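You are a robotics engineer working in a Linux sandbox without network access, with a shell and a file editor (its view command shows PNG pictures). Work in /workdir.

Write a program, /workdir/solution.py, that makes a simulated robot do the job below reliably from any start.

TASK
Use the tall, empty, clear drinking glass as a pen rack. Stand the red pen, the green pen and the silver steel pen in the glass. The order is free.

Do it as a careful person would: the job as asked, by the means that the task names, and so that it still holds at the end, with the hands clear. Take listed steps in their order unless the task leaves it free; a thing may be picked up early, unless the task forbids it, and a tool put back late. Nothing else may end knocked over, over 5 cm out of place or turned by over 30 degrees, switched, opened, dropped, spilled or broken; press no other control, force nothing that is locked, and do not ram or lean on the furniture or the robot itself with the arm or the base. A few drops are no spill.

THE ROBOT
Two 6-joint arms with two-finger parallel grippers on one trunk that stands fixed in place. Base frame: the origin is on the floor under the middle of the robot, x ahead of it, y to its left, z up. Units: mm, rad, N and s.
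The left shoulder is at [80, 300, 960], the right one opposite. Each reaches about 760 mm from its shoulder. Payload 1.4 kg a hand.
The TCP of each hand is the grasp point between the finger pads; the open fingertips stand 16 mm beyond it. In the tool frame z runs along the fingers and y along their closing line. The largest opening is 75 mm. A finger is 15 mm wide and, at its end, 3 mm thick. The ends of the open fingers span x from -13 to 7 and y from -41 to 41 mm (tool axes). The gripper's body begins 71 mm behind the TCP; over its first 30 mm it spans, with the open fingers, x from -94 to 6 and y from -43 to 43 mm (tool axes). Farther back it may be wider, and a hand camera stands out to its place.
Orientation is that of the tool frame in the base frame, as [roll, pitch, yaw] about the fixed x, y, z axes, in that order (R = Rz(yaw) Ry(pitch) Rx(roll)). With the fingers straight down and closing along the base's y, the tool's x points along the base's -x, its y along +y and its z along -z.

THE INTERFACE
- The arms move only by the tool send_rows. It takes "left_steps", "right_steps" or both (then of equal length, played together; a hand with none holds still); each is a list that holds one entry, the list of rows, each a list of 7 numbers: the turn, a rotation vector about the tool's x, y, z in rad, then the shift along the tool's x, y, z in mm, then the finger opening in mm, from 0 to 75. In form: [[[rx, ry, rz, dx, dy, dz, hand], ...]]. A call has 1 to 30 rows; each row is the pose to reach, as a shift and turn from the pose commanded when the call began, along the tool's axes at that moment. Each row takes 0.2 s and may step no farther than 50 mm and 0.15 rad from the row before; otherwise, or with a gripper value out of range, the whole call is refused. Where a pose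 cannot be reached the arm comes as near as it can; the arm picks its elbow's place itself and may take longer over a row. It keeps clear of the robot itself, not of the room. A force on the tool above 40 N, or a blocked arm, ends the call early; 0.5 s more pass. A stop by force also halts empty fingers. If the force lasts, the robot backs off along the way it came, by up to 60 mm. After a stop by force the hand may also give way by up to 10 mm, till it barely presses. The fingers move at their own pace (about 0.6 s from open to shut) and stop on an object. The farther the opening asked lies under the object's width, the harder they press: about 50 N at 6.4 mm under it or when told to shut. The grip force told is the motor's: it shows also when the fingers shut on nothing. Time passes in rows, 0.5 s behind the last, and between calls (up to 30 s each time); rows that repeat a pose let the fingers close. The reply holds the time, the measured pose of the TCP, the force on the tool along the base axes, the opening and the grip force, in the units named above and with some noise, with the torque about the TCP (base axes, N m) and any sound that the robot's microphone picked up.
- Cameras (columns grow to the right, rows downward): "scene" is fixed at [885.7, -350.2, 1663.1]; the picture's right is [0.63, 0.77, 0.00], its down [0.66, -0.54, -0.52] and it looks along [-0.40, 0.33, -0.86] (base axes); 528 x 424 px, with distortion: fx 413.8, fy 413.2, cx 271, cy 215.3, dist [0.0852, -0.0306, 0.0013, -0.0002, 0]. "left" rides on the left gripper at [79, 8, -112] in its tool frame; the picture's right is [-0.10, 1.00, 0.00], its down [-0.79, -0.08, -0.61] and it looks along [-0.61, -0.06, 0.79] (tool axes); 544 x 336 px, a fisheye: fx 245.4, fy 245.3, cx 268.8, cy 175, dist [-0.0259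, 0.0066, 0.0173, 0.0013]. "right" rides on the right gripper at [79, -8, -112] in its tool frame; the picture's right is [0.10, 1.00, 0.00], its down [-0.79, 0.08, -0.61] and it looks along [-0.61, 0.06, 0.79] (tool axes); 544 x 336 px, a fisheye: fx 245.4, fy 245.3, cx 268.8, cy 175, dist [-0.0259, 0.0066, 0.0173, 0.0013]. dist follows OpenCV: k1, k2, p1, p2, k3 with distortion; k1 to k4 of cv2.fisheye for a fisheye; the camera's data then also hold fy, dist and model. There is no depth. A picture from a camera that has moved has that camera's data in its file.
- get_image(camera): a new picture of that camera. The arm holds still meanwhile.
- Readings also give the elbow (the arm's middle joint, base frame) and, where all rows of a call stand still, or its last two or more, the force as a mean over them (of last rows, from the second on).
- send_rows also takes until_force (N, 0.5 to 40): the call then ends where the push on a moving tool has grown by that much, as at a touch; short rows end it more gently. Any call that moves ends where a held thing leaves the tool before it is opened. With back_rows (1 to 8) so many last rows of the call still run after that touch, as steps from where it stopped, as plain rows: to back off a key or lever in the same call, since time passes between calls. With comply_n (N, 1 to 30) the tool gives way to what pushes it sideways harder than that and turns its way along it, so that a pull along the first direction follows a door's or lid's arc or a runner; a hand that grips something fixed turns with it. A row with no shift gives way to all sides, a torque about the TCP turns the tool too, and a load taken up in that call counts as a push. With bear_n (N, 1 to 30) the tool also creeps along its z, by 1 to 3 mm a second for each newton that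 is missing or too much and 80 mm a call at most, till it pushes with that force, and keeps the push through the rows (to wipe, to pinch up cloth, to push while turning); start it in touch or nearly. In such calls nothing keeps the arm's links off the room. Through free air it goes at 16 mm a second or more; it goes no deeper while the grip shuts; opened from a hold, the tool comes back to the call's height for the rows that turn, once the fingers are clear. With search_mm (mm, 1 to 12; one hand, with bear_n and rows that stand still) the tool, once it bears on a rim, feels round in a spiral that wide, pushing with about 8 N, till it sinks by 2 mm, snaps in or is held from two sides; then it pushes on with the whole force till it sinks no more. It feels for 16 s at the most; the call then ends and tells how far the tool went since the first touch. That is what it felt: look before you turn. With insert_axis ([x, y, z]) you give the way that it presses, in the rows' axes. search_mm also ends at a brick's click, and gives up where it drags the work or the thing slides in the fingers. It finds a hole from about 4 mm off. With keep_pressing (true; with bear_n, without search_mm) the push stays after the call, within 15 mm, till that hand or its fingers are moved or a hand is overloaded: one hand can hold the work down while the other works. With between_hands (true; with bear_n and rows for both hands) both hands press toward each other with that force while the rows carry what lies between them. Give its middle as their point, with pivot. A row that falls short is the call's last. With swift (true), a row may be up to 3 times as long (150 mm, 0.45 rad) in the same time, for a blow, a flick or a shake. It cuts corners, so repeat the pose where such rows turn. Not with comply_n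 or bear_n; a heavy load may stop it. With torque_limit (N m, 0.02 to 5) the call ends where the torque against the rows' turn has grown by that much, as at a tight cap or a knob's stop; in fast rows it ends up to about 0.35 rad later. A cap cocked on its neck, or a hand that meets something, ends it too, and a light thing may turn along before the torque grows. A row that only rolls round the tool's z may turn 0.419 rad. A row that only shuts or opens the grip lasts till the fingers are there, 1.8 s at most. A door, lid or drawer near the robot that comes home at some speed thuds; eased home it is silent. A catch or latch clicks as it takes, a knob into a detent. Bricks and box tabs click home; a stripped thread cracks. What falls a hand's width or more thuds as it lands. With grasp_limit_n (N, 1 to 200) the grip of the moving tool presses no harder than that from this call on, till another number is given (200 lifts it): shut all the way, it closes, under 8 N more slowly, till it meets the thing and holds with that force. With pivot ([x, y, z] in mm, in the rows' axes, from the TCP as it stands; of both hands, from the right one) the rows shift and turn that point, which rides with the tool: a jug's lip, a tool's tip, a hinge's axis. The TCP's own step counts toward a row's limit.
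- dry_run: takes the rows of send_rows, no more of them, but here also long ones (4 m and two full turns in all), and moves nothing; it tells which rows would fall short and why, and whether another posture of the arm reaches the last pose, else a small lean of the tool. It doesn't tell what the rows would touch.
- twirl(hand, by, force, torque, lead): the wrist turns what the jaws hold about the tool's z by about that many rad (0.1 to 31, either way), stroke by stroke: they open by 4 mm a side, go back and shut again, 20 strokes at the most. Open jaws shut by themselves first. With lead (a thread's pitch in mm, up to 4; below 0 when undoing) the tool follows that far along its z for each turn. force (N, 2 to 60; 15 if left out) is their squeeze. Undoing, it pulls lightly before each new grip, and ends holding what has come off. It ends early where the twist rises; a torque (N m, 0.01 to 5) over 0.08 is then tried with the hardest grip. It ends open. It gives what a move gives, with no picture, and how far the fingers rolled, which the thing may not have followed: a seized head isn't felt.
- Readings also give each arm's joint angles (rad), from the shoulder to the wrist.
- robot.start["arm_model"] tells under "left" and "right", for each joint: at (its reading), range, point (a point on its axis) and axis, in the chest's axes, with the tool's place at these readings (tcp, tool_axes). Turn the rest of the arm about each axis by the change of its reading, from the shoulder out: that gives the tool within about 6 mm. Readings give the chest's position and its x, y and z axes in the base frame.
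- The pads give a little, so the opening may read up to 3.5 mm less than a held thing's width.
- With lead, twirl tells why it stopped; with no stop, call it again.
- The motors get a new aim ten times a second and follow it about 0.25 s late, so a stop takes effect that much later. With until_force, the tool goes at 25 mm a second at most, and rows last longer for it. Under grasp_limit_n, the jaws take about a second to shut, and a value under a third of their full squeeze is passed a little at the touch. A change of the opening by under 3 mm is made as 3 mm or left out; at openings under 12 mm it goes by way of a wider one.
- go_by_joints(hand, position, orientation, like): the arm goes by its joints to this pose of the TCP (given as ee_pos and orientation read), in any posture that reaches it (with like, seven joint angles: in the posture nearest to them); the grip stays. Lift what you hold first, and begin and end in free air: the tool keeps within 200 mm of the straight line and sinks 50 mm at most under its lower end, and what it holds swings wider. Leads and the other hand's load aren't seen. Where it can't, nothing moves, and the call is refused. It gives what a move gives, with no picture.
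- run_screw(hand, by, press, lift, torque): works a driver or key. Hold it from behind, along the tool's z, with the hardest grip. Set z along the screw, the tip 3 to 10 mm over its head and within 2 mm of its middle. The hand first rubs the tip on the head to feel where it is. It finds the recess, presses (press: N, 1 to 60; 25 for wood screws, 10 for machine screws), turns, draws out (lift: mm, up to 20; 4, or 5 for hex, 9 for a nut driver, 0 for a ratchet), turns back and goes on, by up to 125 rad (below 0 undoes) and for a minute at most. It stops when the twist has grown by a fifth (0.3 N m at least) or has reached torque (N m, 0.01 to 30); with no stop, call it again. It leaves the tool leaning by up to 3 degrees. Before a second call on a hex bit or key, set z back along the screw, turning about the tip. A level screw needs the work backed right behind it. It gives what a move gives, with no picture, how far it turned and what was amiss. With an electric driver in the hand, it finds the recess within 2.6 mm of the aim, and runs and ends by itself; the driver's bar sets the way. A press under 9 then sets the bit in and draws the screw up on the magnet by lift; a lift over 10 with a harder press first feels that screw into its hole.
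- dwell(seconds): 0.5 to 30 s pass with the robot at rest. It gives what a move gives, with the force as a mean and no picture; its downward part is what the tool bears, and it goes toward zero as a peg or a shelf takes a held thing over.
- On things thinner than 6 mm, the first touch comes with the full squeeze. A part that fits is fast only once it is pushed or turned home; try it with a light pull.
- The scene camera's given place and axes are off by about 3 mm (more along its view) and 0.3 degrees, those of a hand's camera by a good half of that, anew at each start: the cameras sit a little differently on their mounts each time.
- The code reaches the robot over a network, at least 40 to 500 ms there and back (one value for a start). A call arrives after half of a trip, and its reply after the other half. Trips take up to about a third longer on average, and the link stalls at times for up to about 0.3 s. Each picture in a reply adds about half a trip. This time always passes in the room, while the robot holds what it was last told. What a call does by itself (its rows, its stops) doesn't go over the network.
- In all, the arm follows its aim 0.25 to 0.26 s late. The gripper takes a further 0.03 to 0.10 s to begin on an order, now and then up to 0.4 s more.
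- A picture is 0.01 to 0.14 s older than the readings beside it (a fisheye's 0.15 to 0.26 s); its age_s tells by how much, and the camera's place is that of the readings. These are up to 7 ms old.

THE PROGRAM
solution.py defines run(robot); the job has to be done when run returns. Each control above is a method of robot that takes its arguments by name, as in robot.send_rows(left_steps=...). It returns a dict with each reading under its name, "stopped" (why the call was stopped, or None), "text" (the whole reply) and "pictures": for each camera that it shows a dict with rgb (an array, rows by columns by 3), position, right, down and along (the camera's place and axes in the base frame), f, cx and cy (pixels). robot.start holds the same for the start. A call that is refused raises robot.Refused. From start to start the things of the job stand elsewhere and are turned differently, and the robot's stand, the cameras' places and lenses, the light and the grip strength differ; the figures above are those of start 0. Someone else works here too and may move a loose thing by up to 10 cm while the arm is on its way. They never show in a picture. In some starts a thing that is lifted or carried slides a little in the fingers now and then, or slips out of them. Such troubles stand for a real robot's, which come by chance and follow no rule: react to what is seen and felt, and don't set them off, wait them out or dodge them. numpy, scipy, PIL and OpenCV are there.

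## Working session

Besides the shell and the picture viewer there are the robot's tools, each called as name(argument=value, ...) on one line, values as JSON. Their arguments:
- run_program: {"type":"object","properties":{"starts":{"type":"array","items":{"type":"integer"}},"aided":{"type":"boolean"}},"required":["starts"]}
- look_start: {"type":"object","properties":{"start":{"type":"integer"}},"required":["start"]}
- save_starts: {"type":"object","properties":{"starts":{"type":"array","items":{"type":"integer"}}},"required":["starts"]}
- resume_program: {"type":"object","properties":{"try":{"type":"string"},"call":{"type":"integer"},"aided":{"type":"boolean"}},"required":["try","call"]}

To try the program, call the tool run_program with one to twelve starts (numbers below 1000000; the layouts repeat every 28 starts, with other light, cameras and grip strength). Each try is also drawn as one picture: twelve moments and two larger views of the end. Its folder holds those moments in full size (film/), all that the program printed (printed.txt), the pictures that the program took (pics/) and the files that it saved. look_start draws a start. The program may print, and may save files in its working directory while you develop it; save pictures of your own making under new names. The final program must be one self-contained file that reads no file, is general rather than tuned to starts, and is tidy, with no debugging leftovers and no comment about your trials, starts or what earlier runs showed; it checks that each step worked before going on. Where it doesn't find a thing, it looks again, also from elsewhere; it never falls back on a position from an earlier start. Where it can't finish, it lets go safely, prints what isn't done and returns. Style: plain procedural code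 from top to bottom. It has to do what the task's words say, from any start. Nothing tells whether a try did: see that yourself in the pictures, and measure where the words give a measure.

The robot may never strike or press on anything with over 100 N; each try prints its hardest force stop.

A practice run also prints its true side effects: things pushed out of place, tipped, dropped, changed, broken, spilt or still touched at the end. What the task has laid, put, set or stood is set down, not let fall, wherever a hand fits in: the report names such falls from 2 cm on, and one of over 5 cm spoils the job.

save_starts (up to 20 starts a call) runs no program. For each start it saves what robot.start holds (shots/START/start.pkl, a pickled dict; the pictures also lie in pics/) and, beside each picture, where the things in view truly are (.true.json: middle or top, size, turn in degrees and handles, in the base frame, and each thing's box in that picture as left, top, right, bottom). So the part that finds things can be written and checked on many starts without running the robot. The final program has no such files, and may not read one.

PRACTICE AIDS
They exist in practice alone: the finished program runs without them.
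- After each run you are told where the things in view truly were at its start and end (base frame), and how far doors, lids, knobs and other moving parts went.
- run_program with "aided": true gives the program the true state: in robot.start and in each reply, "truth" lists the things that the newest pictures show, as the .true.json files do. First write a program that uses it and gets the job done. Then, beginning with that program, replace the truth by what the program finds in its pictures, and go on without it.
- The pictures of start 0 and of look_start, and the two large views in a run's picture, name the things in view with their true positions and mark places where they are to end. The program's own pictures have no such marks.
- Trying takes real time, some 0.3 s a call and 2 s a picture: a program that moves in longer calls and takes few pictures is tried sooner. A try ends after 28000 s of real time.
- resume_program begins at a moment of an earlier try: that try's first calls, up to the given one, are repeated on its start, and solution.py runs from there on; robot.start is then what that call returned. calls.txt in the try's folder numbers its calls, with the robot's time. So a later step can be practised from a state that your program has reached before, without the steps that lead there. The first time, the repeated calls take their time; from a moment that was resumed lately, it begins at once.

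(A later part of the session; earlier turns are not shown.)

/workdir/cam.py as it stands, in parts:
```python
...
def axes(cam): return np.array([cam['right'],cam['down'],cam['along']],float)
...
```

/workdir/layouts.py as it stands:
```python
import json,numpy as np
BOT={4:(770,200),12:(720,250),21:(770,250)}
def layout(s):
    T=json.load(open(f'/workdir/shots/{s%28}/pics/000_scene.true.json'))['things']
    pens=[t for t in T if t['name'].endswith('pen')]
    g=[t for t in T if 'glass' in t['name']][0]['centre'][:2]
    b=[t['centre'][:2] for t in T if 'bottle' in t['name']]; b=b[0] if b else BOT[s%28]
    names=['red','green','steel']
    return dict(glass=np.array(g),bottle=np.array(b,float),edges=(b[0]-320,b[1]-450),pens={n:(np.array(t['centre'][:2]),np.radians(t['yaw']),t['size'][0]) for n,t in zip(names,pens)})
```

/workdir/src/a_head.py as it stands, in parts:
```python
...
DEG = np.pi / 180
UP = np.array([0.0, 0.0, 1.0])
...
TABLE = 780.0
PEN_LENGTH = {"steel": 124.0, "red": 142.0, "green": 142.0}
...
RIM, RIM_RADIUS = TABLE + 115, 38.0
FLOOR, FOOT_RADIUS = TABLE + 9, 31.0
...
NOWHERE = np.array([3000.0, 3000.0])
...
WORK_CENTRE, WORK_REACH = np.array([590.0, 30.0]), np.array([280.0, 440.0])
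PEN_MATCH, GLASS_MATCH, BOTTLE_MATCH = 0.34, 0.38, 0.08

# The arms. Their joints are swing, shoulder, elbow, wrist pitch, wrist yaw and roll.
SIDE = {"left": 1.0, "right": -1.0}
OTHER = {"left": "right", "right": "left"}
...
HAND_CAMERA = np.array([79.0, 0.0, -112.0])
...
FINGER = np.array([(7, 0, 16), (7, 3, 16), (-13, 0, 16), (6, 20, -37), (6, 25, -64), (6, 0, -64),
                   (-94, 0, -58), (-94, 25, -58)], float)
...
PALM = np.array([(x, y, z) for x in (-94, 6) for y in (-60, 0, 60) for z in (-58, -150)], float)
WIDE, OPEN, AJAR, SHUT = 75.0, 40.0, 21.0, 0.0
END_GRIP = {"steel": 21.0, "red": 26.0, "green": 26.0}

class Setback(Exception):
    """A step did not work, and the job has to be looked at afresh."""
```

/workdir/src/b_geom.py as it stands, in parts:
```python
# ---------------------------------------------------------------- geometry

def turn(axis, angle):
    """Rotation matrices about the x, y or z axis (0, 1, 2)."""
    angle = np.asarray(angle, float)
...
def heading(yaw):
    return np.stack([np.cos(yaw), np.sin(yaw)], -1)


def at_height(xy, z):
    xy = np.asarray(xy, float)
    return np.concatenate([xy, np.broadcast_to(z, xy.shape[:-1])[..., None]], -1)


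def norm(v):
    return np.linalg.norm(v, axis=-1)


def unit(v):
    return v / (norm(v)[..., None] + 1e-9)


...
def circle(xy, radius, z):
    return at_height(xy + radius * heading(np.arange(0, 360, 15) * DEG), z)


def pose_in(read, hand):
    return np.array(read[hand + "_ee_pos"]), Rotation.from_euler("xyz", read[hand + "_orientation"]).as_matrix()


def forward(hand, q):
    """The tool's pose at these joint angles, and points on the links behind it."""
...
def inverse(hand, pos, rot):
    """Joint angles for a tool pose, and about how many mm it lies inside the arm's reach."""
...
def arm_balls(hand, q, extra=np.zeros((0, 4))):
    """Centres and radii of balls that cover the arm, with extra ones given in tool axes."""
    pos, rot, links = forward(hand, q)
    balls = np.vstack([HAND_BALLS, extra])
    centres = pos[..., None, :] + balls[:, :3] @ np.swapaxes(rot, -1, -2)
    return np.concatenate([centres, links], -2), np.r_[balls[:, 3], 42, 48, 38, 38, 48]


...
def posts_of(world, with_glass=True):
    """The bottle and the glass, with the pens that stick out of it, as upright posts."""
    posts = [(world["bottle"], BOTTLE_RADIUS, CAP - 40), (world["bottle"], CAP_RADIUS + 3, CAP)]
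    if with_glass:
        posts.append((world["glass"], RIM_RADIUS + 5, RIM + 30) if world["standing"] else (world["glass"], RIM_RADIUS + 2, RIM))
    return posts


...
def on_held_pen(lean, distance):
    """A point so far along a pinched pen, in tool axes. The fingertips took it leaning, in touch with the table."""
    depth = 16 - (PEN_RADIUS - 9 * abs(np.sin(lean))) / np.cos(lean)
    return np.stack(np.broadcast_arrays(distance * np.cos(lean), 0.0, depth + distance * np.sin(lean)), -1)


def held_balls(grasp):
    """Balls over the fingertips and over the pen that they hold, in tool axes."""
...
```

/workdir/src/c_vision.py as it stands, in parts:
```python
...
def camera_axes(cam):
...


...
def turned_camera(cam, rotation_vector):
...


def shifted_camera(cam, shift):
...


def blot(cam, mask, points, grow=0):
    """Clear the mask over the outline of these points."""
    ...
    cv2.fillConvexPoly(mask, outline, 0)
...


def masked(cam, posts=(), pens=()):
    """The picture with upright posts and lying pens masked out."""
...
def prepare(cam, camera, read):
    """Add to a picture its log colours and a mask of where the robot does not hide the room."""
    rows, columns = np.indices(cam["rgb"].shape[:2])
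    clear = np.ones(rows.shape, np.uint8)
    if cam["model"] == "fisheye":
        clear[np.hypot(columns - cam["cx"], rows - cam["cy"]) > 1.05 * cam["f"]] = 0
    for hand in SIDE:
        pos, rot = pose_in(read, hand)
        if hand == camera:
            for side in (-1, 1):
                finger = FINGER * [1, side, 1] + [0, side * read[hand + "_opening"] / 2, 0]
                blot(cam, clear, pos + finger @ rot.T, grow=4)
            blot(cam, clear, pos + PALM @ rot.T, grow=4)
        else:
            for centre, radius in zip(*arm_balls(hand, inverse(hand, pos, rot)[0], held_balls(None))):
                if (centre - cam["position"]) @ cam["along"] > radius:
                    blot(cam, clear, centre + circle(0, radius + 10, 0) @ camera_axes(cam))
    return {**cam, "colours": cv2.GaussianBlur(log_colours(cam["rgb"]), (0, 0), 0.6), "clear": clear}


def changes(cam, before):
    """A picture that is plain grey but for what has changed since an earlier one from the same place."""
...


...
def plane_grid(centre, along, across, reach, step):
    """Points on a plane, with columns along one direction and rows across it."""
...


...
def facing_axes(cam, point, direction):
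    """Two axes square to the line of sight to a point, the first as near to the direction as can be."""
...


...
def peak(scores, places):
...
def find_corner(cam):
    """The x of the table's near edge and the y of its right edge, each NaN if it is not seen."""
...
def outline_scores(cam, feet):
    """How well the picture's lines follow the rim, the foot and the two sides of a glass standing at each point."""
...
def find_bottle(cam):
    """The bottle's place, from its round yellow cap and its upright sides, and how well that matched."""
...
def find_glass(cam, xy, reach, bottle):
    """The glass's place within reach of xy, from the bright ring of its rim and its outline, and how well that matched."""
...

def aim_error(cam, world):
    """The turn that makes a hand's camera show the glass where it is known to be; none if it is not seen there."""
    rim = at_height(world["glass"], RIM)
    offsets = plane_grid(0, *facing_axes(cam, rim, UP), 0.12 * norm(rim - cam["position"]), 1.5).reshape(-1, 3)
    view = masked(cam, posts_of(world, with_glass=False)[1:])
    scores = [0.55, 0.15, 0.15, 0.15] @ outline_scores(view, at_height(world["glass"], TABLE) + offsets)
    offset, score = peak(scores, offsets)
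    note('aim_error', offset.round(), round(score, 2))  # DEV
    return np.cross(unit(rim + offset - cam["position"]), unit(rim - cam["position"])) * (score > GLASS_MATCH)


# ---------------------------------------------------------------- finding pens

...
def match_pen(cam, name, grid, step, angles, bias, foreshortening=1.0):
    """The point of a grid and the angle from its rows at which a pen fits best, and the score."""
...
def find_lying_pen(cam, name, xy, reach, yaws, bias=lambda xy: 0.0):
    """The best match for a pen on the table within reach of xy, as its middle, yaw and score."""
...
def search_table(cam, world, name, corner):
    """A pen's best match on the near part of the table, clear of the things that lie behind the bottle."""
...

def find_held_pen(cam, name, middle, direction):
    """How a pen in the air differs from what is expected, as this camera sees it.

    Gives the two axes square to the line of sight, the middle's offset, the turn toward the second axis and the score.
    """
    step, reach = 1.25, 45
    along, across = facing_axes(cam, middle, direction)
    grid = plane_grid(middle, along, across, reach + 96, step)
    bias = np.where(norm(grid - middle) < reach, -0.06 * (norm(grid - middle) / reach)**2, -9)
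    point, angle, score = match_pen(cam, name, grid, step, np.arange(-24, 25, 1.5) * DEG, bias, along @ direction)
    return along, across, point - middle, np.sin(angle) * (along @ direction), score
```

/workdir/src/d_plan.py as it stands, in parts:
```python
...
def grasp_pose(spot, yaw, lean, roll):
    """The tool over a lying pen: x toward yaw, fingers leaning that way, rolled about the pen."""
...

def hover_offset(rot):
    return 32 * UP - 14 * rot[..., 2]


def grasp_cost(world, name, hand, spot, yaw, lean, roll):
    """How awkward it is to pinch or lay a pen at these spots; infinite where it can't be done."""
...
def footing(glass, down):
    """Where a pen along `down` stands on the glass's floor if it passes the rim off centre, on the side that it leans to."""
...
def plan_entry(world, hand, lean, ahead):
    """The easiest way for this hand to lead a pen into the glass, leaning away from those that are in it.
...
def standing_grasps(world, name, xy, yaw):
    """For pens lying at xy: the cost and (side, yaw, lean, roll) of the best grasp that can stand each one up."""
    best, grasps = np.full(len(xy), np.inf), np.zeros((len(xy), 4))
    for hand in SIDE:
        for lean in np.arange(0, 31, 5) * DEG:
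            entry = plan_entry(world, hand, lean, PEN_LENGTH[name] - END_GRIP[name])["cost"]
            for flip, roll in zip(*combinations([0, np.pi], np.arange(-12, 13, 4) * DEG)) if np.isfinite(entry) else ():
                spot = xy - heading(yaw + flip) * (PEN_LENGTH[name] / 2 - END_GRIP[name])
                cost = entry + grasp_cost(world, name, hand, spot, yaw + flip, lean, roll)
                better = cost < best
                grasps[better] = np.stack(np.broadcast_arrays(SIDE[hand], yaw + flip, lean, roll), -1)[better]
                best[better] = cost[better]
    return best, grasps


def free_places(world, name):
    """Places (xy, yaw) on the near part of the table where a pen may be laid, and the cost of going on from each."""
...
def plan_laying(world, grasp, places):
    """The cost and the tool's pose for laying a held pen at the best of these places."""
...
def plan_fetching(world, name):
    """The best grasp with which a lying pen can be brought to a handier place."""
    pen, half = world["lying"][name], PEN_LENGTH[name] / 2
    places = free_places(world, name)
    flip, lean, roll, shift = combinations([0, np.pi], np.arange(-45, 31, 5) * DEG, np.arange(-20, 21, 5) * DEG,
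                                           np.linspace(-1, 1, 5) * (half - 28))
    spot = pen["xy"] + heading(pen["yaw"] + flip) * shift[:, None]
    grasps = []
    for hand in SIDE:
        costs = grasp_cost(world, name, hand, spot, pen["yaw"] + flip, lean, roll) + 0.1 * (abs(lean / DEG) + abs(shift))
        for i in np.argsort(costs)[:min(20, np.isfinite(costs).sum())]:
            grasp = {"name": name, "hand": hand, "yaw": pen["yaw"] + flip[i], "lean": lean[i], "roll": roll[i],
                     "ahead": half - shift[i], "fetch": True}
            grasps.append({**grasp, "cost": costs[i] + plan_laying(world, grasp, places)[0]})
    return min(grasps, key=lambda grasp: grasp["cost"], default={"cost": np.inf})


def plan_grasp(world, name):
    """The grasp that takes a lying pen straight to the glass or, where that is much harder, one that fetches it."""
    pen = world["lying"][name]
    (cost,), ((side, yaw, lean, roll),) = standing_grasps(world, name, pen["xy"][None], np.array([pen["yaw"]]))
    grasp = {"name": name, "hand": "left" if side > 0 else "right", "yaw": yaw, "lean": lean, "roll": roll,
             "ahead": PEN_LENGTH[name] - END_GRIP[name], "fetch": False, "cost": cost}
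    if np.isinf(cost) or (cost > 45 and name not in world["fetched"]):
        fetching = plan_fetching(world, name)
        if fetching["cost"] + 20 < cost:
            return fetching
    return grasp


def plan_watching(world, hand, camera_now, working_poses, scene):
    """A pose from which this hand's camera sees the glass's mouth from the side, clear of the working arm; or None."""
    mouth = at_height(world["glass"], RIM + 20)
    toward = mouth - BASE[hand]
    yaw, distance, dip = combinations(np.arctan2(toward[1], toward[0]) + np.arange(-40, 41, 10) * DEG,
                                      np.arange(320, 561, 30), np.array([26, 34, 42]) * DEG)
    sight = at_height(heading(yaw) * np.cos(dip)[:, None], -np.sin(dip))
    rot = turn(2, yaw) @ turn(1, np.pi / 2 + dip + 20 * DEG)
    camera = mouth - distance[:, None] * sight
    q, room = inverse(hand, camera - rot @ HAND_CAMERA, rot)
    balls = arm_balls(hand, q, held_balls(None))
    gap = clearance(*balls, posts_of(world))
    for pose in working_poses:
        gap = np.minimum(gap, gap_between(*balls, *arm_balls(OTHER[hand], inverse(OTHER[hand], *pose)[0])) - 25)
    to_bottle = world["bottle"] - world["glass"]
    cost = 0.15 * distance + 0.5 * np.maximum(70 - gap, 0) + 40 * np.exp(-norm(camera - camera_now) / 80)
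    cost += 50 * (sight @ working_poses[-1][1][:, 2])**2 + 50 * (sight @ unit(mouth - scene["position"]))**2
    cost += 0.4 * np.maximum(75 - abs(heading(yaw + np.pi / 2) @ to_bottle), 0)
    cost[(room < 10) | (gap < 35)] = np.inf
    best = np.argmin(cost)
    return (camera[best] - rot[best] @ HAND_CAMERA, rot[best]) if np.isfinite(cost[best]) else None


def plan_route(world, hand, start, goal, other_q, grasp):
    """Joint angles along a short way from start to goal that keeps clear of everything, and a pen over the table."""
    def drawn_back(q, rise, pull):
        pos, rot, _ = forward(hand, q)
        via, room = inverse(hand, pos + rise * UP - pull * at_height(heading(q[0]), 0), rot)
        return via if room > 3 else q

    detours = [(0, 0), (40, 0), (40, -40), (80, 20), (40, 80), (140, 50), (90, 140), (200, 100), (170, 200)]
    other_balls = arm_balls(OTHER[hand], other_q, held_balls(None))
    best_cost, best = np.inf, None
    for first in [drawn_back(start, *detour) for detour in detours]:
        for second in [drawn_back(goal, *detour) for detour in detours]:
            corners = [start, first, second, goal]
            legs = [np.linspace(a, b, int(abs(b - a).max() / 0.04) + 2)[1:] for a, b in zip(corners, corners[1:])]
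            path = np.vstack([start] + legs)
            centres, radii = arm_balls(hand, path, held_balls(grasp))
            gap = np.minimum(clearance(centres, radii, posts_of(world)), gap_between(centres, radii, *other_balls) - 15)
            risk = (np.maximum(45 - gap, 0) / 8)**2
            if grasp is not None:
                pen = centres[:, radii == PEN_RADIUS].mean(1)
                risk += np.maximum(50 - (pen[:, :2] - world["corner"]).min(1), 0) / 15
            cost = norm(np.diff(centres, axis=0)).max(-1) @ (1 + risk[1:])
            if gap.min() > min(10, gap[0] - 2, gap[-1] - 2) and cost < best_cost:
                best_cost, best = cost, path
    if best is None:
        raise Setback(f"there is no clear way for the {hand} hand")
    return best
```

View /workdir/tmp/m1.png

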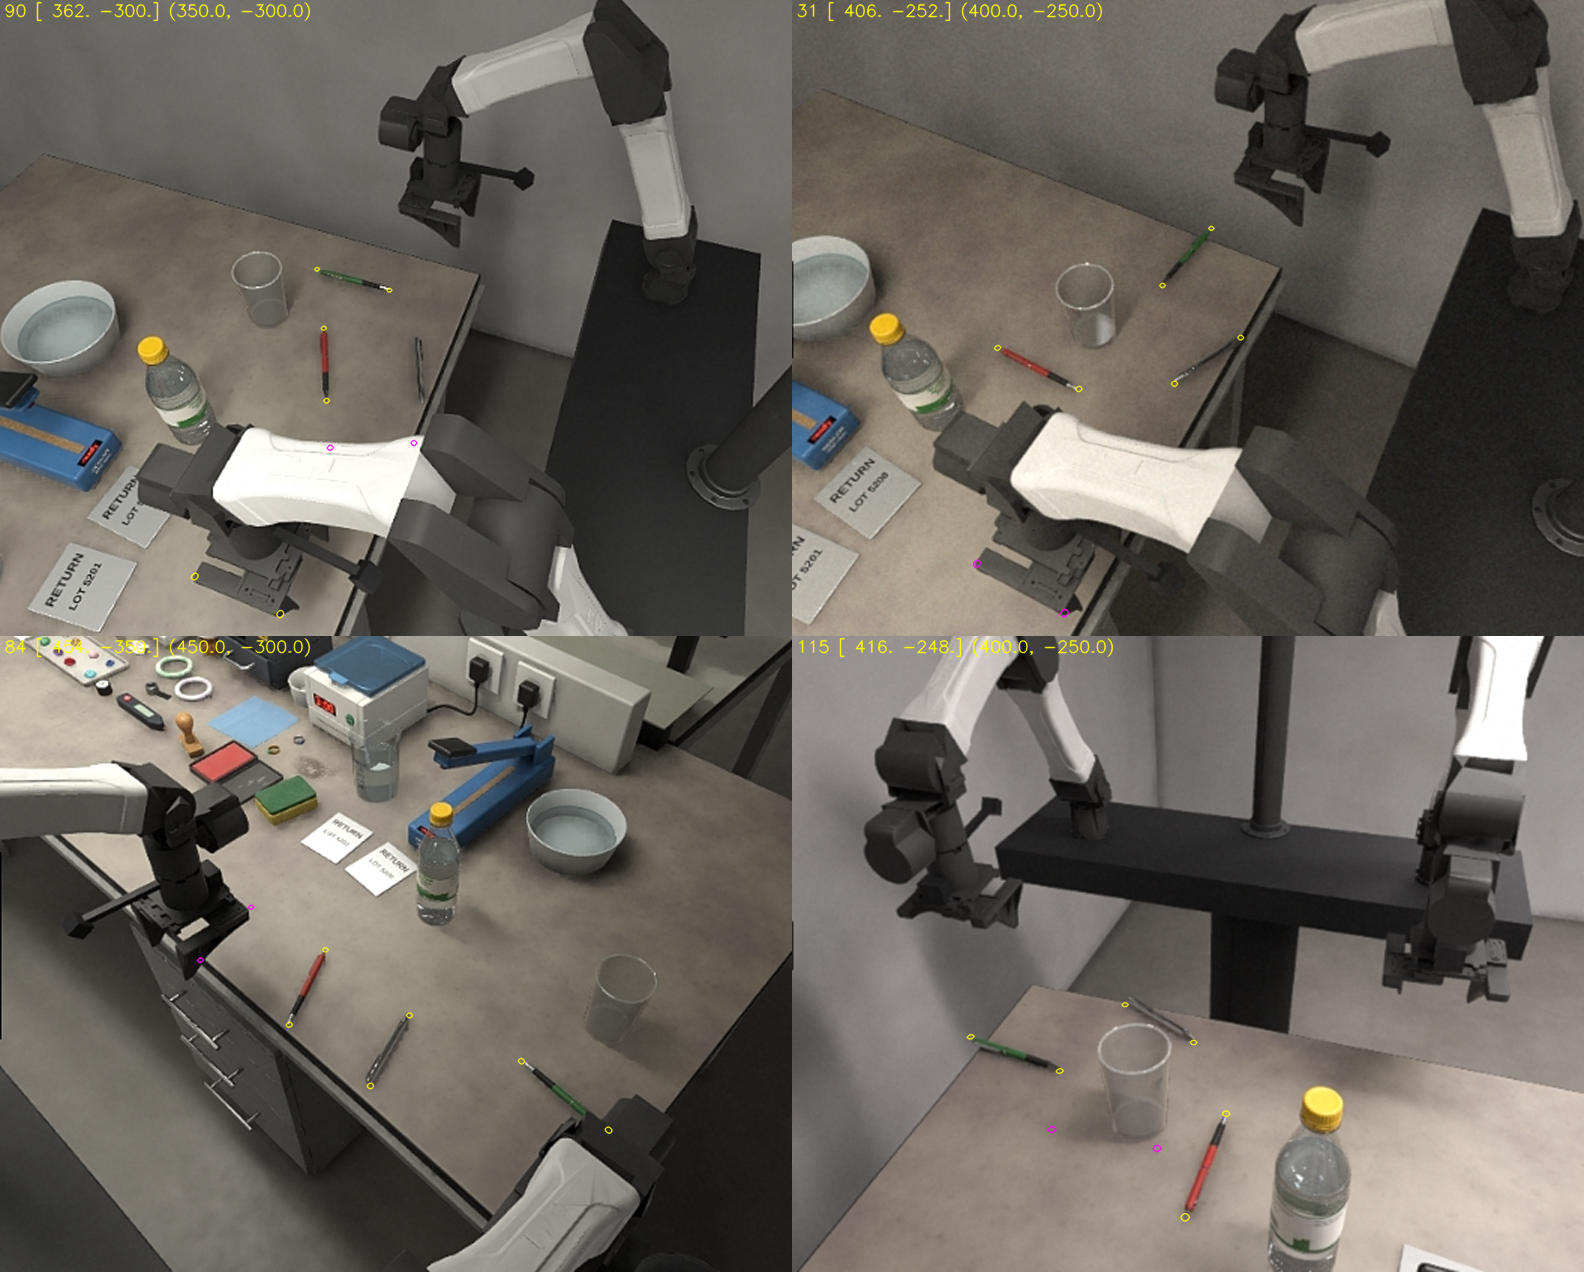

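```bash
cd /workdir; python - <<'EOF'
import re
p='src/c_vision.py'; s=open(p).read()
old=s[s.index("    for hand in SIDE:\n        pos, rot = pose_in(read, hand)"):s.index("    return {**cam, \"colours\"")]
new='''    for hand in SIDE:
        pos, rot = pose_in(read, hand)
        parts = [pos + (FINGER + [0, read[hand + "_opening"] / 2, 0]) * [1, side, 1] @ rot.T for side in (-1, 1)]
        parts.append(pos + PALM @ rot.T)
        if hand != camera:
            balls = zip(*arm_balls(hand, inverse(hand, pos, rot)[0], held_balls(None)))
            parts += [centre + circle(0, radius + 6, 0) @ camera_axes(cam) for centre, radius in balls]
        for part in parts:
            if hand == camera or ((part - cam["position"]) @ cam["along"]).min() > 20:
                blot(cam, clear, part, grow=4)
'''
s=s.replace(old,new)
old=s[s.index("def aim_error"):s.index("# ---------------------------------------------------------------- finding pens")]
new='''def aimed_at_glass(cam, world):
    """A hand's camera, turned so that it shows the glass where that is known to be; None if it does not show it."""
    rim = at_height(world["glass"], RIM)
    offsets = plane_grid(0, *facing_axes(cam, rim, UP), 0.13 * norm(rim - cam["position"]), 1.5).reshape(-1, 3)
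    view = masked(cam, posts_of(world, with_glass=False)[1:])
    scores = [0.55, 0.15, 0.15, 0.15] @ outline_scores(view, at_height(world["glass"], TABLE) + offsets)
    offset, score = peak(scores, offsets)
    note('aimed', offset.round(), round(score, 2), round(scores[norm(offsets - offset) > 20].max(), 2))  # DEV
    error = np.cross(unit(rim + offset - cam["position"]), unit(rim - cam["position"]))
    return turned_camera(cam, error) if score > GLASS_MATCH else None


'''
s=s.replace(old,new)
old=s[s.index("def find_held_pen"):]
new='''def find_upright_pen(cam, name, tip, down, flip, reach=45, sway=24 * DEG):
    """How this camera sees a pen that is expected with its lower end at tip; flip is pi if its point is up.

    Gives two axes square to the line of sight, the lower end's offset, the pen's turn toward the second axis
    and the score.
    """
    step, half = 1.25, PEN_LENGTH[name] / 2
    middle = tip - half * down
    along, across = facing_axes(cam, middle, down)
    grid = plane_grid(middle, along, across, reach + 96, step)
    bias = np.where(norm(grid - middle) < reach, -0.06 * (norm(grid - middle) / reach)**2, -9)
    angles = flip + np.linspace(-sway, sway, 33)
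    point, angle, score = match_pen(cam, name, grid, step, angles, bias, along @ down)
    swing = np.sin(angle - flip) * (along @ down)
    return {"along": along, "across": across, "offset": point - middle + half * swing * across, "swing": swing,
            "score": score}
'''
s=s.replace(old,new)
open(p,'w').write(s)

p='src/d_plan.py'; s=open(p).read()
s=s.replace('"""For pens lying at xy: the cost and (side, yaw, lean, roll) of the best grasp that can stand each one up."""','"""For pens lying at xy: the cost and (side, flip, lean, roll) of the best grasp that can stand each one up."""')
s=s.replace('''                grasps[better] = np.stack(np.broadcast_arrays(SIDE[hand], yaw + flip, lean, roll), -1)[better]
''','''                grasps[better] = SIDE[hand], flip, lean, roll
''')
s=s.replace('"yaw": pen["yaw"] + flip[i], "lean"','"flip": flip[i], "lean"')
s=s.replace('((side, yaw, lean, roll),)','((side, flip, lean, roll),)').replace('"right", "yaw": yaw, "lean": lean','"right", "flip": flip, "lean": lean')
s=s.replace('''def hover_offset(rot):''','''def pinch_spot(grasp, pen):
    """Where and at what yaw the fingers take a lying pen, so that grasp["ahead"] of its length lies ahead of them."""
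    yaw = pen["yaw"] + grasp["flip"]
    return pen["xy"] + heading(yaw) * (PEN_LENGTH[grasp["name"]] / 2 - grasp["ahead"]), yaw


def hover_offset(rot):''')
s=s.replace('''def plan_watching(world, hand, camera_now, working_poses, scene):
    """A pose from which this hand's camera sees the glass's mouth from the side, clear of the working arm; or None."""''','''def plan_watching(world, hand, working_poses, viewpoints):
    """A pose from which this hand's camera sees the glass's mouth, clear of the working arm and unlike other views."""''')
old=s[s.index("    cost = 0.15 * distance + 0.5"):s.index("def plan_route")]
new='''    cost = 0.15 * distance + 0.5 * np.maximum(70 - gap, 0) + 50 * (sight @ working_poses[-1][1][:, 2])**2
    cost += 0.4 * np.maximum(75 - abs(heading(yaw + np.pi / 2) @ to_bottle), 0)
    for viewpoint in viewpoints:
        likeness = sight @ unit(mouth - viewpoint)
        cost += 50 * likeness**2 + 150 * likeness**12
    cost[(room < 10) | (gap < 35)] = np.inf
    best = np.argmin(cost)
    if np.isinf(cost[best]):
        raise Setback(f"the {hand} hand has no place to watch from")
    return camera[best] - rot[best] @ HAND_CAMERA, rot[best]


'''
s=s.replace(old,new)
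open(p,'w').write(s)
EOF
cat > src/e_move.py <<'EOF'
# ---------------------------------------------------------------- moving

def tool_pose(rig, hand):
    return pose_in(rig["read"], hand)


def joint_angles(rig, hand):
    return inverse(hand, *tool_pose(rig, hand))[0]


def place_of(rig, hand, point):
    """Where a point that is given in tool axes is now."""
    pos, rot = tool_pose(rig, hand)
    return pos + rot @ point


def look(rig, camera):
    reply = rig["robot"].get_image(camera=camera)
    keep(rig, camera, reply)  # DEV
    return prepare(reply["pictures"][camera], camera, rig["read"])


def follow(rig, hand, positions, rotations):
    """Lead the tool through these poses. Rows count from the measured pose, which takes up the joints' lag."""
    pos, rot = tool_pose(rig, hand)
    for first in range(0, len(positions), 30):
        ps, rs = positions[first:first + 30], rotations[first:first + 30]
        turns = Rotation.from_matrix(rot.T @ rs).as_rotvec()
        rows = np.c_[turns, (ps - pos) @ rot, np.full(len(ps), rig["grip"][hand])]
        rig["read"] = rig["robot"].send_rows(**{hand + "_steps": [rows.tolist()]})
        trace(rig, hand, len(rows), (ps[-1] - pos).round(1), (tool_pose(rig, hand)[0] - ps[-1]).round(1))  # DEV
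        if rig["held"][hand] and rig["read"][hand + "_opening"] < PINCHED[0]:
            rig["held"][hand] = None
            raise Setback(f"the pen has slipped out of the {hand} hand")
        if rig["read"]["stopped"]:
            raise Setback(f"the {hand} hand was stopped: {rig['read']['stopped']}")
        pos, rot = ps[-1], rs[-1]


def glide(rig, hand, pos, rot):
    """Move the tool slowly along a straight line."""
    start, start_rot = tool_pose(rig, hand)
    twist = Rotation.from_matrix(start_rot.T @ rot).as_rotvec()
    count = int(max(norm(pos - start) / 12, norm(twist) / 0.06)) + 1
    share = np.arange(1, count + 1)[:, None] / count
    follow(rig, hand, start + share * (pos - start), start_rot @ Rotation.from_rotvec(share * twist).as_matrix())


def nudge(rig, hand, shift):
    pos, rot = tool_pose(rig, hand)
    glide(rig, hand, pos + shift, rot)


def settle(rig, hand, pos, rot):
    """Go to a near pose, closely but for its height."""
    glide(rig, hand, pos, rot)
    for _ in range(2):
        error = pos - tool_pose(rig, hand)[0]
        if norm(error * [1, 1, 0.3]) > 3.5:
            nudge(rig, hand, error * [1, 1, 0.5])


def lower(rig, hand, point, top, goal):
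    """Lower a point of the tool along the line from top to goal; tells whether something held it up on the way.

    The soft arm shows a touch by no longer following. Going from rest, its friction takes up some of the command first.
    """
    overdrive = -12.0
    for _ in range(40):
        here = place_of(rig, hand, point)
        height = here[2] - goal[2]
        if height < 2 or overdrive > 10:
            break
        step = np.clip(height - 34, 6, 6 if overdrive > 0 else 20)
        aim = goal + (top - goal) * np.clip((height - step) / (top[2] - goal[2]), 0, 1)
        nudge(rig, hand, at_height(0.7 * (aim - here)[:2], -step))
        sunk = here[2] - place_of(rig, hand, point)[2]
        overdrive = 0.0 if sunk > 0.35 * step else overdrive + step - sunk
    return overdrive > 10


def withdraw(rig, hand, shift):
    """Raise the tool by this shift, also where it has been pressing down."""
    goal = tool_pose(rig, hand)[0] + shift
    nudge(rig, hand, 20 * UP)
    for _ in range(3):
        rest = goal - tool_pose(rig, hand)[0]
        if rest[2] > 8:
            nudge(rig, hand, rest)


def travel(rig, world, hand, pos, rot):
    """Go to a far pose around whatever stands in the way."""
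    start, (goal, room) = joint_angles(rig, hand), inverse(hand, pos, rot)
    if room < 0:
        raise Setback(f"a pose is out of the {hand} arm's reach")
    if abs(goal - start).max() < 0.08:
        return
    path = plan_route(world, hand, start, goal, joint_angles(rig, OTHER[hand]), rig["held"][hand])
    positions, rotations, _ = forward(hand, path)
    twists = Rotation.from_matrix(np.swapaxes(rotations[:-1], 1, 2) @ rotations[1:]).magnitude()
    rows = np.r_[0, np.cumsum(np.maximum(norm(np.diff(positions, axis=0)) / 32, twists / 0.11) + 1e-6)]
    share = np.linspace(0, 1, int(rows[-1] * 1.2) + 3)[1:]
    eased = rows[-1] * (share - 0.055 * np.sin(2 * np.pi * share))
    follow(rig, hand, *forward(hand, np.stack([np.interp(eased, rows, joint) for joint in path.T], -1))[:2])


def set_grip(rig, hand, opening):
    rig["grip"][hand] = opening
    pos, rot = tool_pose(rig, hand)
    follow(rig, hand, np.array([pos] * 2), np.array([rot] * 2))


def park(rig, world, hand):
    """Take a hand off to its side of the table."""
    rot = turn(2, 0.35 * SIDE[hand]) @ turn(1, np.pi - 0.2) @ turn(2, 0.6 * SIDE[hand])
    travel(rig, world, hand, np.array([310.0, 400.0 * SIDE[hand], 960.0]), rot)


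EOF
cat > src/x_dev.py <<'EOF'
import pickle, time, traceback  # DEV
LOG = []  # DEV
TAG = ['']  # DEV
np.set_printoptions(suppress=True, precision=2, linewidth=200)  # DEV
def trace(rig, hand, *what):  # DEV
    r = rig['read']  # DEV
    print('      ', hand[0], 't', r['clock'], *what, 'at', r[hand + '_ee_pos'], 'F', r[hand + '_force'], 'open', r[hand + '_opening'], r[hand + '_gripper_force'], r['stopped'] or '', [l for l in r['text'].split('\n') if 'sound' in l.lower()] or '')  # DEV
def keep(rig, camera, reply):  # DEV
    LOG.append({'tag': TAG[0], 'camera': camera, 'cam': reply['pictures'][camera], 'truth': reply.get('truth'), 'read': {k: v for k, v in rig['read'].items() if k not in ('pictures', 'text', 'truth')}, 'held': {h: g and dict(g) for h, g in rig['held'].items()}, 'world': pickle.loads(pickle.dumps({k: v for k, v in WORLD[0].items()}))})  # DEV
    T = [(t['name'][:5], [int(v) for v in t['centre']], int(t['yaw']), t['tilt']) for t in reply.get('truth') or [] if t['name'].endswith('pen') or 'glass' in t['name']]  # DEV
    print('   pic', len(LOG) - 1, camera, *T)  # DEV
def tag(t):  # DEV
    TAG[0] = t  # DEV
    print('--', t)  # DEV
def note(*a):  # DEV
    print('  ', *[{k: (round(float(x), 2) if isinstance(x, (float, np.floating)) else x) for k, x in v.items()} if isinstance(v, dict) else round(float(v), 2) if isinstance(v, (float, np.floating)) else v for v in a])  # DEV
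WORLD = [None]  # DEV
def dump():  # DEV
    pickle.dump(LOG, open('log.pkl', 'wb'))  # DEV
EOF
python - <<'EOF'
p='/workdir/src/a_head.py'; s=open(p).read()
s=s.replace('END_GRIP = {','PINCHED = (4.0, 14.5)\nEND_GRIP = {')
open(p,'w').write(s)
EOF
cat > src/f_job.py <<'EOF'
# ---------------------------------------------------------------- looking round

def take_stock(world, cam, found):
    """Add to the world what this picture shows of the things that are not yet in `found`."""
    if cam["model"] != "fisheye":
        world["edges"] = np.where(np.isnan(world["edges"]), find_corner(cam), world["edges"])
    elif "glass" in found:
        cam = aimed_at_glass(cam, world) or cam
    if "bottle" not in found:
        place, score = find_bottle(cam)
        note('bottle', place, score, world['edges'])  # DEV
        if score > BOTTLE_MATCH:
            world["bottle"] = place
            found.add("bottle")
    if "glass" not in found:
        place, score = find_glass(cam, WORK_CENTRE + [60, 0], WORK_REACH, world["bottle"])
        note('glass', place, score)  # DEV
        if score > GLASS_MATCH:
            world["glass"] = place
            found.add("glass")
    corner = np.where(np.isnan(world["edges"]), WORK_CENTRE - WORK_REACH, world["edges"])
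    for name in ("red", "green", "steel"):
        if name not in found:
            pen = search_table(cam, world, name, corner)
            note(name, pen)  # DEV
            if pen["score"] > PEN_MATCH + 0.15 * (name in world["standing"]):
                world["lying"][name] = pen
                world["standing"].pop(name, None)
                found.add(name)
    # Where an edge is not seen, the table is only known to reach as far as the things on it.
    things = [pen["xy"] - 10 for pen in world["lying"].values()] + [world["glass"] - FOOT_RADIUS, world["corner"]]
    world["corner"] = np.where(np.isnan(world["edges"]), np.min(things, 0), world["edges"])


def survey(rig, world):
    """Find the things afresh. Where one is missing, look again with each arm elsewhere, and with its camera too."""
    world["lying"], found = {}, set(world["confirmed"])
    for hand in SIDE:
        park(rig, world, hand)
    tag('survey')  # DEV
    scene = look(rig, "scene")
    take_stock(world, scene, found)
    for hand, x, y, yaw in LOOKOUTS:
        if len(found) == len(PEN_LENGTH) + 2:
            break
        tag('lookout')  # DEV
        rot = turn(2, yaw) @ turn(1, np.pi - 20 * DEG)
        rig["grip"][hand] = WIDE
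        travel(rig, world, hand, np.array([x, y, 1200.0]) - rot @ HAND_CAMERA, rot)
        for camera in ("scene", hand):
            take_stock(world, look(rig, camera), found)
        park(rig, world, hand)
    if "glass" not in found:
        raise Setback("the glass is not seen standing on the table")
    return scene


# ---------------------------------------------------------------- picking up and laying down

def look_closely(rig, world, grasp, height_error=0.0):
    """Find a lying pen anew with the camera of the hand that is over it."""
    name, pen = grasp["name"], world["lying"][grasp["name"]]
    cam = shifted_camera(look(rig, grasp["hand"]), height_error * UP)
    seen = find_lying_pen(cam, name, pen["xy"], 45, pen["yaw"] + np.arange(-24, 25, 6) * DEG)
    note('close', seen, seen['xy'] - pen['xy'], (seen['yaw'] - pen['yaw']) / DEG, height_error)  # DEV
    if seen["score"] < PEN_MATCH:
        world["doubts"][name].append(pen["xy"])
        raise Setback(f"the {name} pen is not under the hand")
    world["lying"][name] = seen
    return seen


def pinch_pose(grasp, pen):
    return grasp_pose(*pinch_spot(grasp, pen), grasp["lean"], grasp["roll"])


def pick(rig, world, grasp):
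    """Set the open fingertips on the table astride a pen, check their place, pinch the pen and lift it."""
    hand, name = grasp["hand"], grasp["name"]
    planned, rot = pinch_pose(grasp, world["lying"][name])
    tag('hover ' + name)  # DEV
    rig["grip"][hand] = OPEN
    travel(rig, world, hand, planned + hover_offset(rot), rot)
    settle(rig, hand, planned + hover_offset(rot), rot)
    pen = look_closely(rig, world, grasp)
    for attempt in range(3):
        spot, yaw = pinch_spot(grasp, pen)
        pos, rot = pinch_pose(grasp, pen)
        cost = grasp_cost(world, name, hand, spot[None], np.array([yaw]), grasp["lean"], grasp["roll"])
        if norm(pos - planned) > 22 and np.isinf(cost[0]):
            raise Setback(f"the {name} pen lies too far from where it was seen")
        tag('touch ' + name)  # DEV
        settle(rig, hand, pos + hover_offset(rot), rot)
        touched = lower(rig, hand, np.zeros(3), pos + UP, pos - 14 * UP)
        true_height = pos[2] + OPEN / 2 * abs(np.sin(grasp["roll"]))
        pen = look_closely(rig, world, grasp, touched * (true_height - tool_pose(rig, hand)[0][2]))
        spot, seen_yaw = pinch_spot(grasp, pen)
        along, beside, _ = at_height(spot - place_of(rig, hand, on_held_pen(grasp["lean"], 0))[:2], 0) @ turn(2, seen_yaw)
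        note('miss', along, beside, (seen_yaw - yaw) / DEG, touched)  # DEV
        if abs(along) < 4 + 2 * attempt + 6 * grasp["fetch"] and abs(beside) < 7 + attempt and abs(seen_yaw - yaw) < 0.2:
            break
        withdraw(rig, hand, hover_offset(rot))
    else:
        raise Setback(f"the fingers do not get astride the {name} pen")
    tag('shut ' + name)  # DEV
    for opening in (26.0, 16.0, SHUT):
        set_grip(rig, hand, opening)
    if PINCHED[0] < rig["read"][hand + "_opening"] < PINCHED[1]:
        grasp["ahead"] += along
        rig["held"][hand] = grasp
        del world["lying"][name]
    else:
        set_grip(rig, hand, OPEN)
    withdraw(rig, hand, hover_offset(rot))
    if not rig["held"][hand]:
        raise Setback(f"the fingers have not shut on the {name} pen")


def set_down(rig, hand, pos):
    """Lower the hand toward pos until it touches, let go and withdraw."""
    lower(rig, hand, np.zeros(3), pos + UP, pos - 14 * UP)
    rig["held"][hand] = None
    set_grip(rig, hand, AJAR + 5)
    withdraw(rig, hand, hover_offset(tool_pose(rig, hand)[1]))


def lay(rig, world, grasp):
    """Lay a held pen on the table where it is handy for the next grasp."""
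    hand, name = grasp["hand"], grasp["name"]
    tag('lay ' + name)  # DEV
    cost, (pos, rot) = plan_laying(world, grasp, free_places(world, name))
    if np.isinf(cost):
        raise Setback(f"there is no free place for the {name} pen")
    park(rig, world, OTHER[hand])
    travel(rig, world, hand, pos + hover_offset(rot), rot)
    settle(rig, hand, pos + hover_offset(rot), rot)
    set_down(rig, hand, pos)
    world["fetched"].add(name)


# ---------------------------------------------------------------- standing a pen in the glass

def entry_for(world, grasp):
    """The plan for leading a held pen into the glass, with the tool's pose high over it."""
    entry = plan_entry(world, grasp["hand"], grasp["lean"], grasp["ahead"])
    if np.isinf(entry["cost"]):
        raise Setback(f"the {grasp['name']} pen can't be stood with this grasp")
    pos = at_height(world["glass"], RIM + 55) - entry["rot"] @ on_held_pen(grasp["lean"], grasp["ahead"])
    return {**entry, "pose": (pos, entry["rot"])}


def post_watcher(rig, world, hand, working_poses, viewpoints):
    """Bring a free hand to where its camera watches the glass's mouth."""
    rig["grip"][hand] = WIDE
    travel(rig, world, hand, *plan_watching(world, hand, working_poses, viewpoints))
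    set_grip(rig, hand, WIDE)


def view_of_glass(rig, world, camera):
    """A new picture that shows the glass at its known place, or None. The scene camera follows a moved glass."""
    cam = look(rig, camera)
    if camera != "scene":
        return aimed_at_glass(cam, world)
    near, far = (find_glass(cam, world["glass"], reach, world["bottle"]) for reach in (6, 130))
    note('glass', near[0] - world['glass'], near[1], far[0] - world['glass'], far[1])  # DEV
    if far[1] > GLASS_MATCH + 0.05 and far[1] > near[1] + 0.1:
        world["glass"] = far[0]
        return cam
    return cam if near[1] > GLASS_MATCH - 0.08 else None


def sight_pen(cam, before, *expected, **ranges):
    """A sighting of an upright pen, in what has changed since an earlier picture or else in the picture itself."""
    views = [cam]
    if before is not None and norm(before["position"] - cam["position"]) < 2:
        views.insert(0, changes(cam, before))
    for view in views:
        sighting = find_upright_pen(view, *expected, **ranges)
        note('sighting', view is cam, sighting['offset'] @ sighting['along'], sighting['offset'] @ sighting['across'], sighting['swing'] / DEG, sighting['score'])  # DEV
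        if sighting["score"] > UPRIGHT_MATCH:
            return sighting
    return None


def weigh(sightings):
    """The offset of a pen's lower end and of its direction that fit the sightings best, and how unsure the first is."""
    place, swing = np.eye(3) / 20**2, np.eye(3) / (8 * DEG)**2
    place_sum, swing_sum = np.zeros(3), np.zeros(3)
    for sighting in sightings:
        along, across = (np.outer(sighting[axis], sighting[axis]) for axis in ("along", "across"))
        weight = along / 4**2 + across / 2**2
        place, place_sum = place + weight, place_sum + weight @ sighting["offset"]
        swing, swing_sum = swing + across / (3 * DEG)**2, swing_sum + sighting["across"] * sighting["swing"] / (3 * DEG)**2
    unsure = np.sqrt(np.linalg.eigvalsh(np.linalg.inv(place)).max())
    return np.linalg.solve(place, place_sum), np.linalg.solve(swing, swing_sum), unsure


def measure_pen(rig, world, grasp, tip, down, before):
    """Where a held pen's lower end is and where it points, seen against the glass from two sides or more."""
    hand, watcher, glass = grasp["hand"], OTHER[grasp["hand"]], world["glass"]
    sightings, viewpoints = [], []
    for number, camera in enumerate(("scene", watcher, watcher, watcher)):
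        if number > 1:
            post_watcher(rig, world, watcher, [tool_pose(rig, hand)], viewpoints[1:])
        cam = view_of_glass(rig, world, camera)
        if norm(world["glass"] - glass) > 20:
            raise Setback("the glass has been moved")
        viewpoints.append(place_of(rig, watcher, HAND_CAMERA))
        sighting = cam and sight_pen(cam, before[camera], grasp["name"], tip, down, grasp["flip"])
        if sighting:
            sightings.append(sighting)
        offset, swing, unsure = weigh(sightings)
        if unsure < 9:
            misfit = max(abs((offset - s["offset"]) @ s[axis]) for s in sightings for axis in ("along", "across"))
            note('measured', offset, swing / DEG, unsure, misfit)  # DEV
            if misfit < 11:
                return tip + offset, unit(down + swing)
    raise Setback(f"the {grasp['name']} pen is not seen clearly over the glass")


def centre_pen(rig, world, grasp, entry, before):
    """Bring a held pen's lower end just over the middle of the glass. Gives that end and its direction in tool axes."""
    hand, tip = grasp["hand"], on_held_pen(grasp["lean"], grasp["ahead"])
    down = unit(tip - on_held_pen(grasp["lean"], 0))
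    wanted = entry["rot"] @ down
    for attempt in range(4):
        pos, rot = tool_pose(rig, hand)
        seen_tip, seen_down = measure_pen(rig, world, grasp, pos + rot @ tip, rot @ down, before)
        tip, down = (seen_tip - pos) @ rot, seen_down @ rot
        top = at_height(world["glass"] + 5 * entry["way"], RIM + 25)
        note('centre', seen_tip - top, np.arccos(seen_down @ wanted) / DEG)  # DEV
        if attempt > 0 and norm((seen_tip - top)[:2]) < 6 + attempt and seen_down[2] < -np.cos(26 * DEG):
            return tip, down
        skew = np.cross(seen_down, wanted)
        for share in (1.0, 0.7, 0.4) if norm(skew) > 4 * DEG else ():
            righted = Rotation.from_rotvec(share * skew).as_matrix() @ rot
            if inverse(hand, top - np.outer([0, 120], UP) - righted @ tip, np.array([righted] * 2))[1].min() > 2:
                rot = righted
                break
        settle(rig, hand, top - rot @ tip, rot)
    raise Setback(f"the {grasp['name']} pen does not come to the middle of the glass")


def lead_in(rig, world, grasp, before):
    """Lead a held pen down to the floor of the glass. Gives the way that it leans there."""
    hand, name = grasp["hand"], grasp["name"]
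    entry = entry_for(world, grasp)
    tag('above ' + name)  # DEV
    note(entry['way'], entry['lift'], entry['cost'])  # DEV
    travel(rig, world, hand, *entry["pose"])
    settle(rig, hand, *entry["pose"])
    tip, down = centre_pen(rig, world, grasp, entry, before)
    glass = world["glass"]
    goal = footing(glass, tool_pose(rig, hand)[1] @ down) + (entry["lift"] - 5) * UP
    tag('bottom ' + name)  # DEV
    if lower(rig, hand, tip, at_height(glass + 5 * entry["way"], RIM), goal):
        nudge(rig, hand, 12 * UP)
    height = place_of(rig, hand, tip)[2] - FLOOR
    note('height', height, entry['lift'])  # DEV
    if height > max(entry["lift"] + 8, 18) + 6 * grasp["tries"]:
        raise Setback(f"the {name} pen is held up in the glass")
    seen = any(view_of_glass(rig, world, camera) for camera in ("scene", OTHER[hand]))
    if not seen or norm(world["glass"] - glass) > 20:
        raise Setback(f"the glass is not seen around the {name} pen")
    return entry["way"]


def stand(rig, world, grasp, before):
    """Stand a held pen in the glass and let it go."""
    hand, name = grasp["hand"], grasp["name"]
    for grasp["tries"] in range(3):
        try:
            world["standing"][name] = lead_in(rig, world, grasp, before)
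            break
        except Setback as setback:
            print("Once more:", setback)
            tip = place_of(rig, hand, on_held_pen(grasp["lean"], grasp["ahead"]))
            if norm(tip[:2] - world["glass"]) < 140 and tip[2] < RIM + 45:
                withdraw(rig, hand, (RIM + 55 - tip[2]) * UP)
            if not rig["held"][hand]:
                raise
    else:
        raise Setback(f"the {name} pen does not go into the glass")
    tag('release ' + name)  # DEV
    rig["held"][hand] = None
    set_grip(rig, hand, AJAR)
    withdraw(rig, hand, 65 * UP)


def confirm(rig, world, grasp, before):
    """Take the hand away and see whether the pen stands in the upright glass."""
    name = grasp["name"]
    park(rig, world, grasp["hand"])
    tag('confirm ' + name)  # DEV
    for camera in (OTHER[grasp["hand"]], "scene"):
        cam = view_of_glass(rig, world, camera)
        foot = at_height(world["glass"], FLOOR)
        if cam and sight_pen(cam, before[camera], name, foot, -UP, grasp["flip"], reach=25, sway=44 * DEG):
            world["confirmed"].add(name)
            return


# ---------------------------------------------------------------- the job

def choose_grasp(world):
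    """A grasp for the next pen. One that has not been where it was seen waits its turn."""
    for name in sorted(PEN_LENGTH, key=lambda name: len(world["doubts"][name])):
        if name in world["lying"]:
            grasp = plan_grasp(world, name)
            note(grasp)  # DEV
            if np.isfinite(grasp["cost"]):
                return grasp
            world["doubts"][name].append(world["lying"][name]["xy"])
    raise Setback("no pen lies within reach")


def move_one_pen(rig, world, scene):
    """Stand the next pen in the glass, or bring it to a handier place."""
    grasp = choose_grasp(world)
    if grasp["fetch"]:
        pick(rig, world, grasp)
        lay(rig, world, grasp)
        return
    watcher = OTHER[grasp["hand"]]
    poses = [pinch_pose(grasp, world["lying"][grasp["name"]]), entry_for(world, grasp)["pose"]]
    tag('watch')  # DEV
    post_watcher(rig, world, watcher, poses, [scene["position"]])
    before = {"scene": scene, watcher: look(rig, watcher)}
    pick(rig, world, grasp)
    tag('lifted')  # DEV
    view_of_glass(rig, world, "scene")
    stand(rig, world, grasp, before)
    confirm(rig, world, grasp, before)


def free_hands(rig, world):
    """After a setback, raise a hand that is down at the table, and lay down a pen that is still held."""
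    rig["read"] = rig["robot"].dwell(seconds=1.0)
    for hand in SIDE:
        pos, rot = tool_pose(rig, hand)
        if pos[2] < TABLE + 40:
            withdraw(rig, hand, hover_offset(rot))
        if rig["held"][hand]:
            lay(rig, world, rig["held"][hand])


def run(robot):
    rig = {"robot": robot, "read": robot.start, "grip": dict.fromkeys(SIDE, OPEN), "held": dict.fromkeys(SIDE)}
    world = {"glass": NOWHERE, "bottle": NOWHERE, "edges": np.full(2, np.nan), "corner": NOWHERE,
             "lying": {}, "standing": {}, "confirmed": set(), "fetched": set(),
             "doubts": {name: [] for name in PEN_LENGTH}}
    WORLD[0] = world  # DEV
    for _ in range(16):
        try:
            free_hands(rig, world)
            scene = survey(rig, world)
            if not world["lying"]:
                break
            move_one_pen(rig, world, scene)
        except (Setback, robot.Refused) as setback:
            print("Starting afresh:", setback)
        except Exception:  # DEV
            print(traceback.format_exc()); break  # DEV
    dump()  # DEV
    for name in PEN_LENGTH:
        print(f"The {name} pen stands in the glass." if name in world["confirmed"] else
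              f"Not done: the {name} pen is not seen standing in the glass.")
EOF
python - <<'EOF'
p='/workdir/src/a_head.py'; s=open(p).read()
s=s.replace('PEN_MATCH, GLASS_MATCH, BOTTLE_MATCH = 0.34, 0.38, 0.08\n','''LOOKOUTS = [("left", 330, 120, -0.2), ("right", 330, -120, 0.2), ("right", 520, -300, 0.6), ("left", 500, 330, -0.6)]
PEN_MATCH, UPRIGHT_MATCH, GLASS_MATCH, BOTTLE_MATCH = 0.34, 0.28, 0.38, 0.08
''')
open(p,'w').write(s)
EOF
cat > build.sh <<'EOF'
#!/bin/bash
cd /workdir
cat src/a_head.py src/b_geom.py src/x_dev.py src/c_vision.py <(printf '\n\n') src/d_plan.py <(printf '\n\n') src/e_move.py src/f_job.py > solution.py
if [ "$1" = final ]; then python - <<'PY'
import re
s=''.join(l for l in open('solution.py') if '# DEV' not in l)
open('solution.py','w').write(re.sub(r'\n{4,}','\n\n\n',s).replace('\n\n# ------','\n\n\n# ------').replace('\n\n\n\n','\n\n\n'))
PY
fi
python -m py_compile solution.py && wc solution.py
EOF
chmod +x build.sh; ./build.sh
cat > lib.py <<'EOF'
import pickle,time,sys,json,glob,os,re
exec(''.join(open('/workdir/src/'+f).read() for f in ['a_head.py','b_geom.py','x_dev.py','c_vision.py','d_plan.py','e_move.py','f_job.py']))
from layouts import layout
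from montage import montage
from cam import big,draw
EOF
python - <<'EOF'
import sys; sys.path.insert(0,'/workdir')
from lib import *
for hand,x,y,yaw in LOOKOUTS:
    rot = turn(2, yaw) @ turn(1, np.pi - 20 * DEG); pos=np.array([x, y, 1200.0]) - rot @ HAND_CAMERA
    q,room=inverse(hand,pos,rot); c,r=arm_balls(hand,q)
    print(hand,pos,q,room,(c[:,2]-r).min(), rot@np.array([-0.61,0,0.79]))
EOF
```

```text
 1200  7779 58512 solution.py
left [ 440.3    97.64 1121.77] [-0.5   0.74  0.24  1.82 -0.1  -0.28] -42.87038487024771 1105.7966271441046 [ 0.83 -0.17 -0.53]
right [ 440.3   -97.64 1121.77] [0.5  0.74 0.24 1.82 0.1  0.28] -42.87038487024771 1105.7966271441046 [ 0.83  0.17 -0.53]
right [ 612.88 -236.45 1121.77] [ 0.1   0.89  0.24  1.7  -0.16 -0.47] -126.59620687365418 1049.820265663073 [ 0.7   0.48 -0.53]
left [ 592.88  266.45 1121.77] [-0.05  0.87  0.24  1.73  0.18  0.53] -110.0937295635764 1058.3253522308398 [ 0.7  -0.48 -0.53]
```

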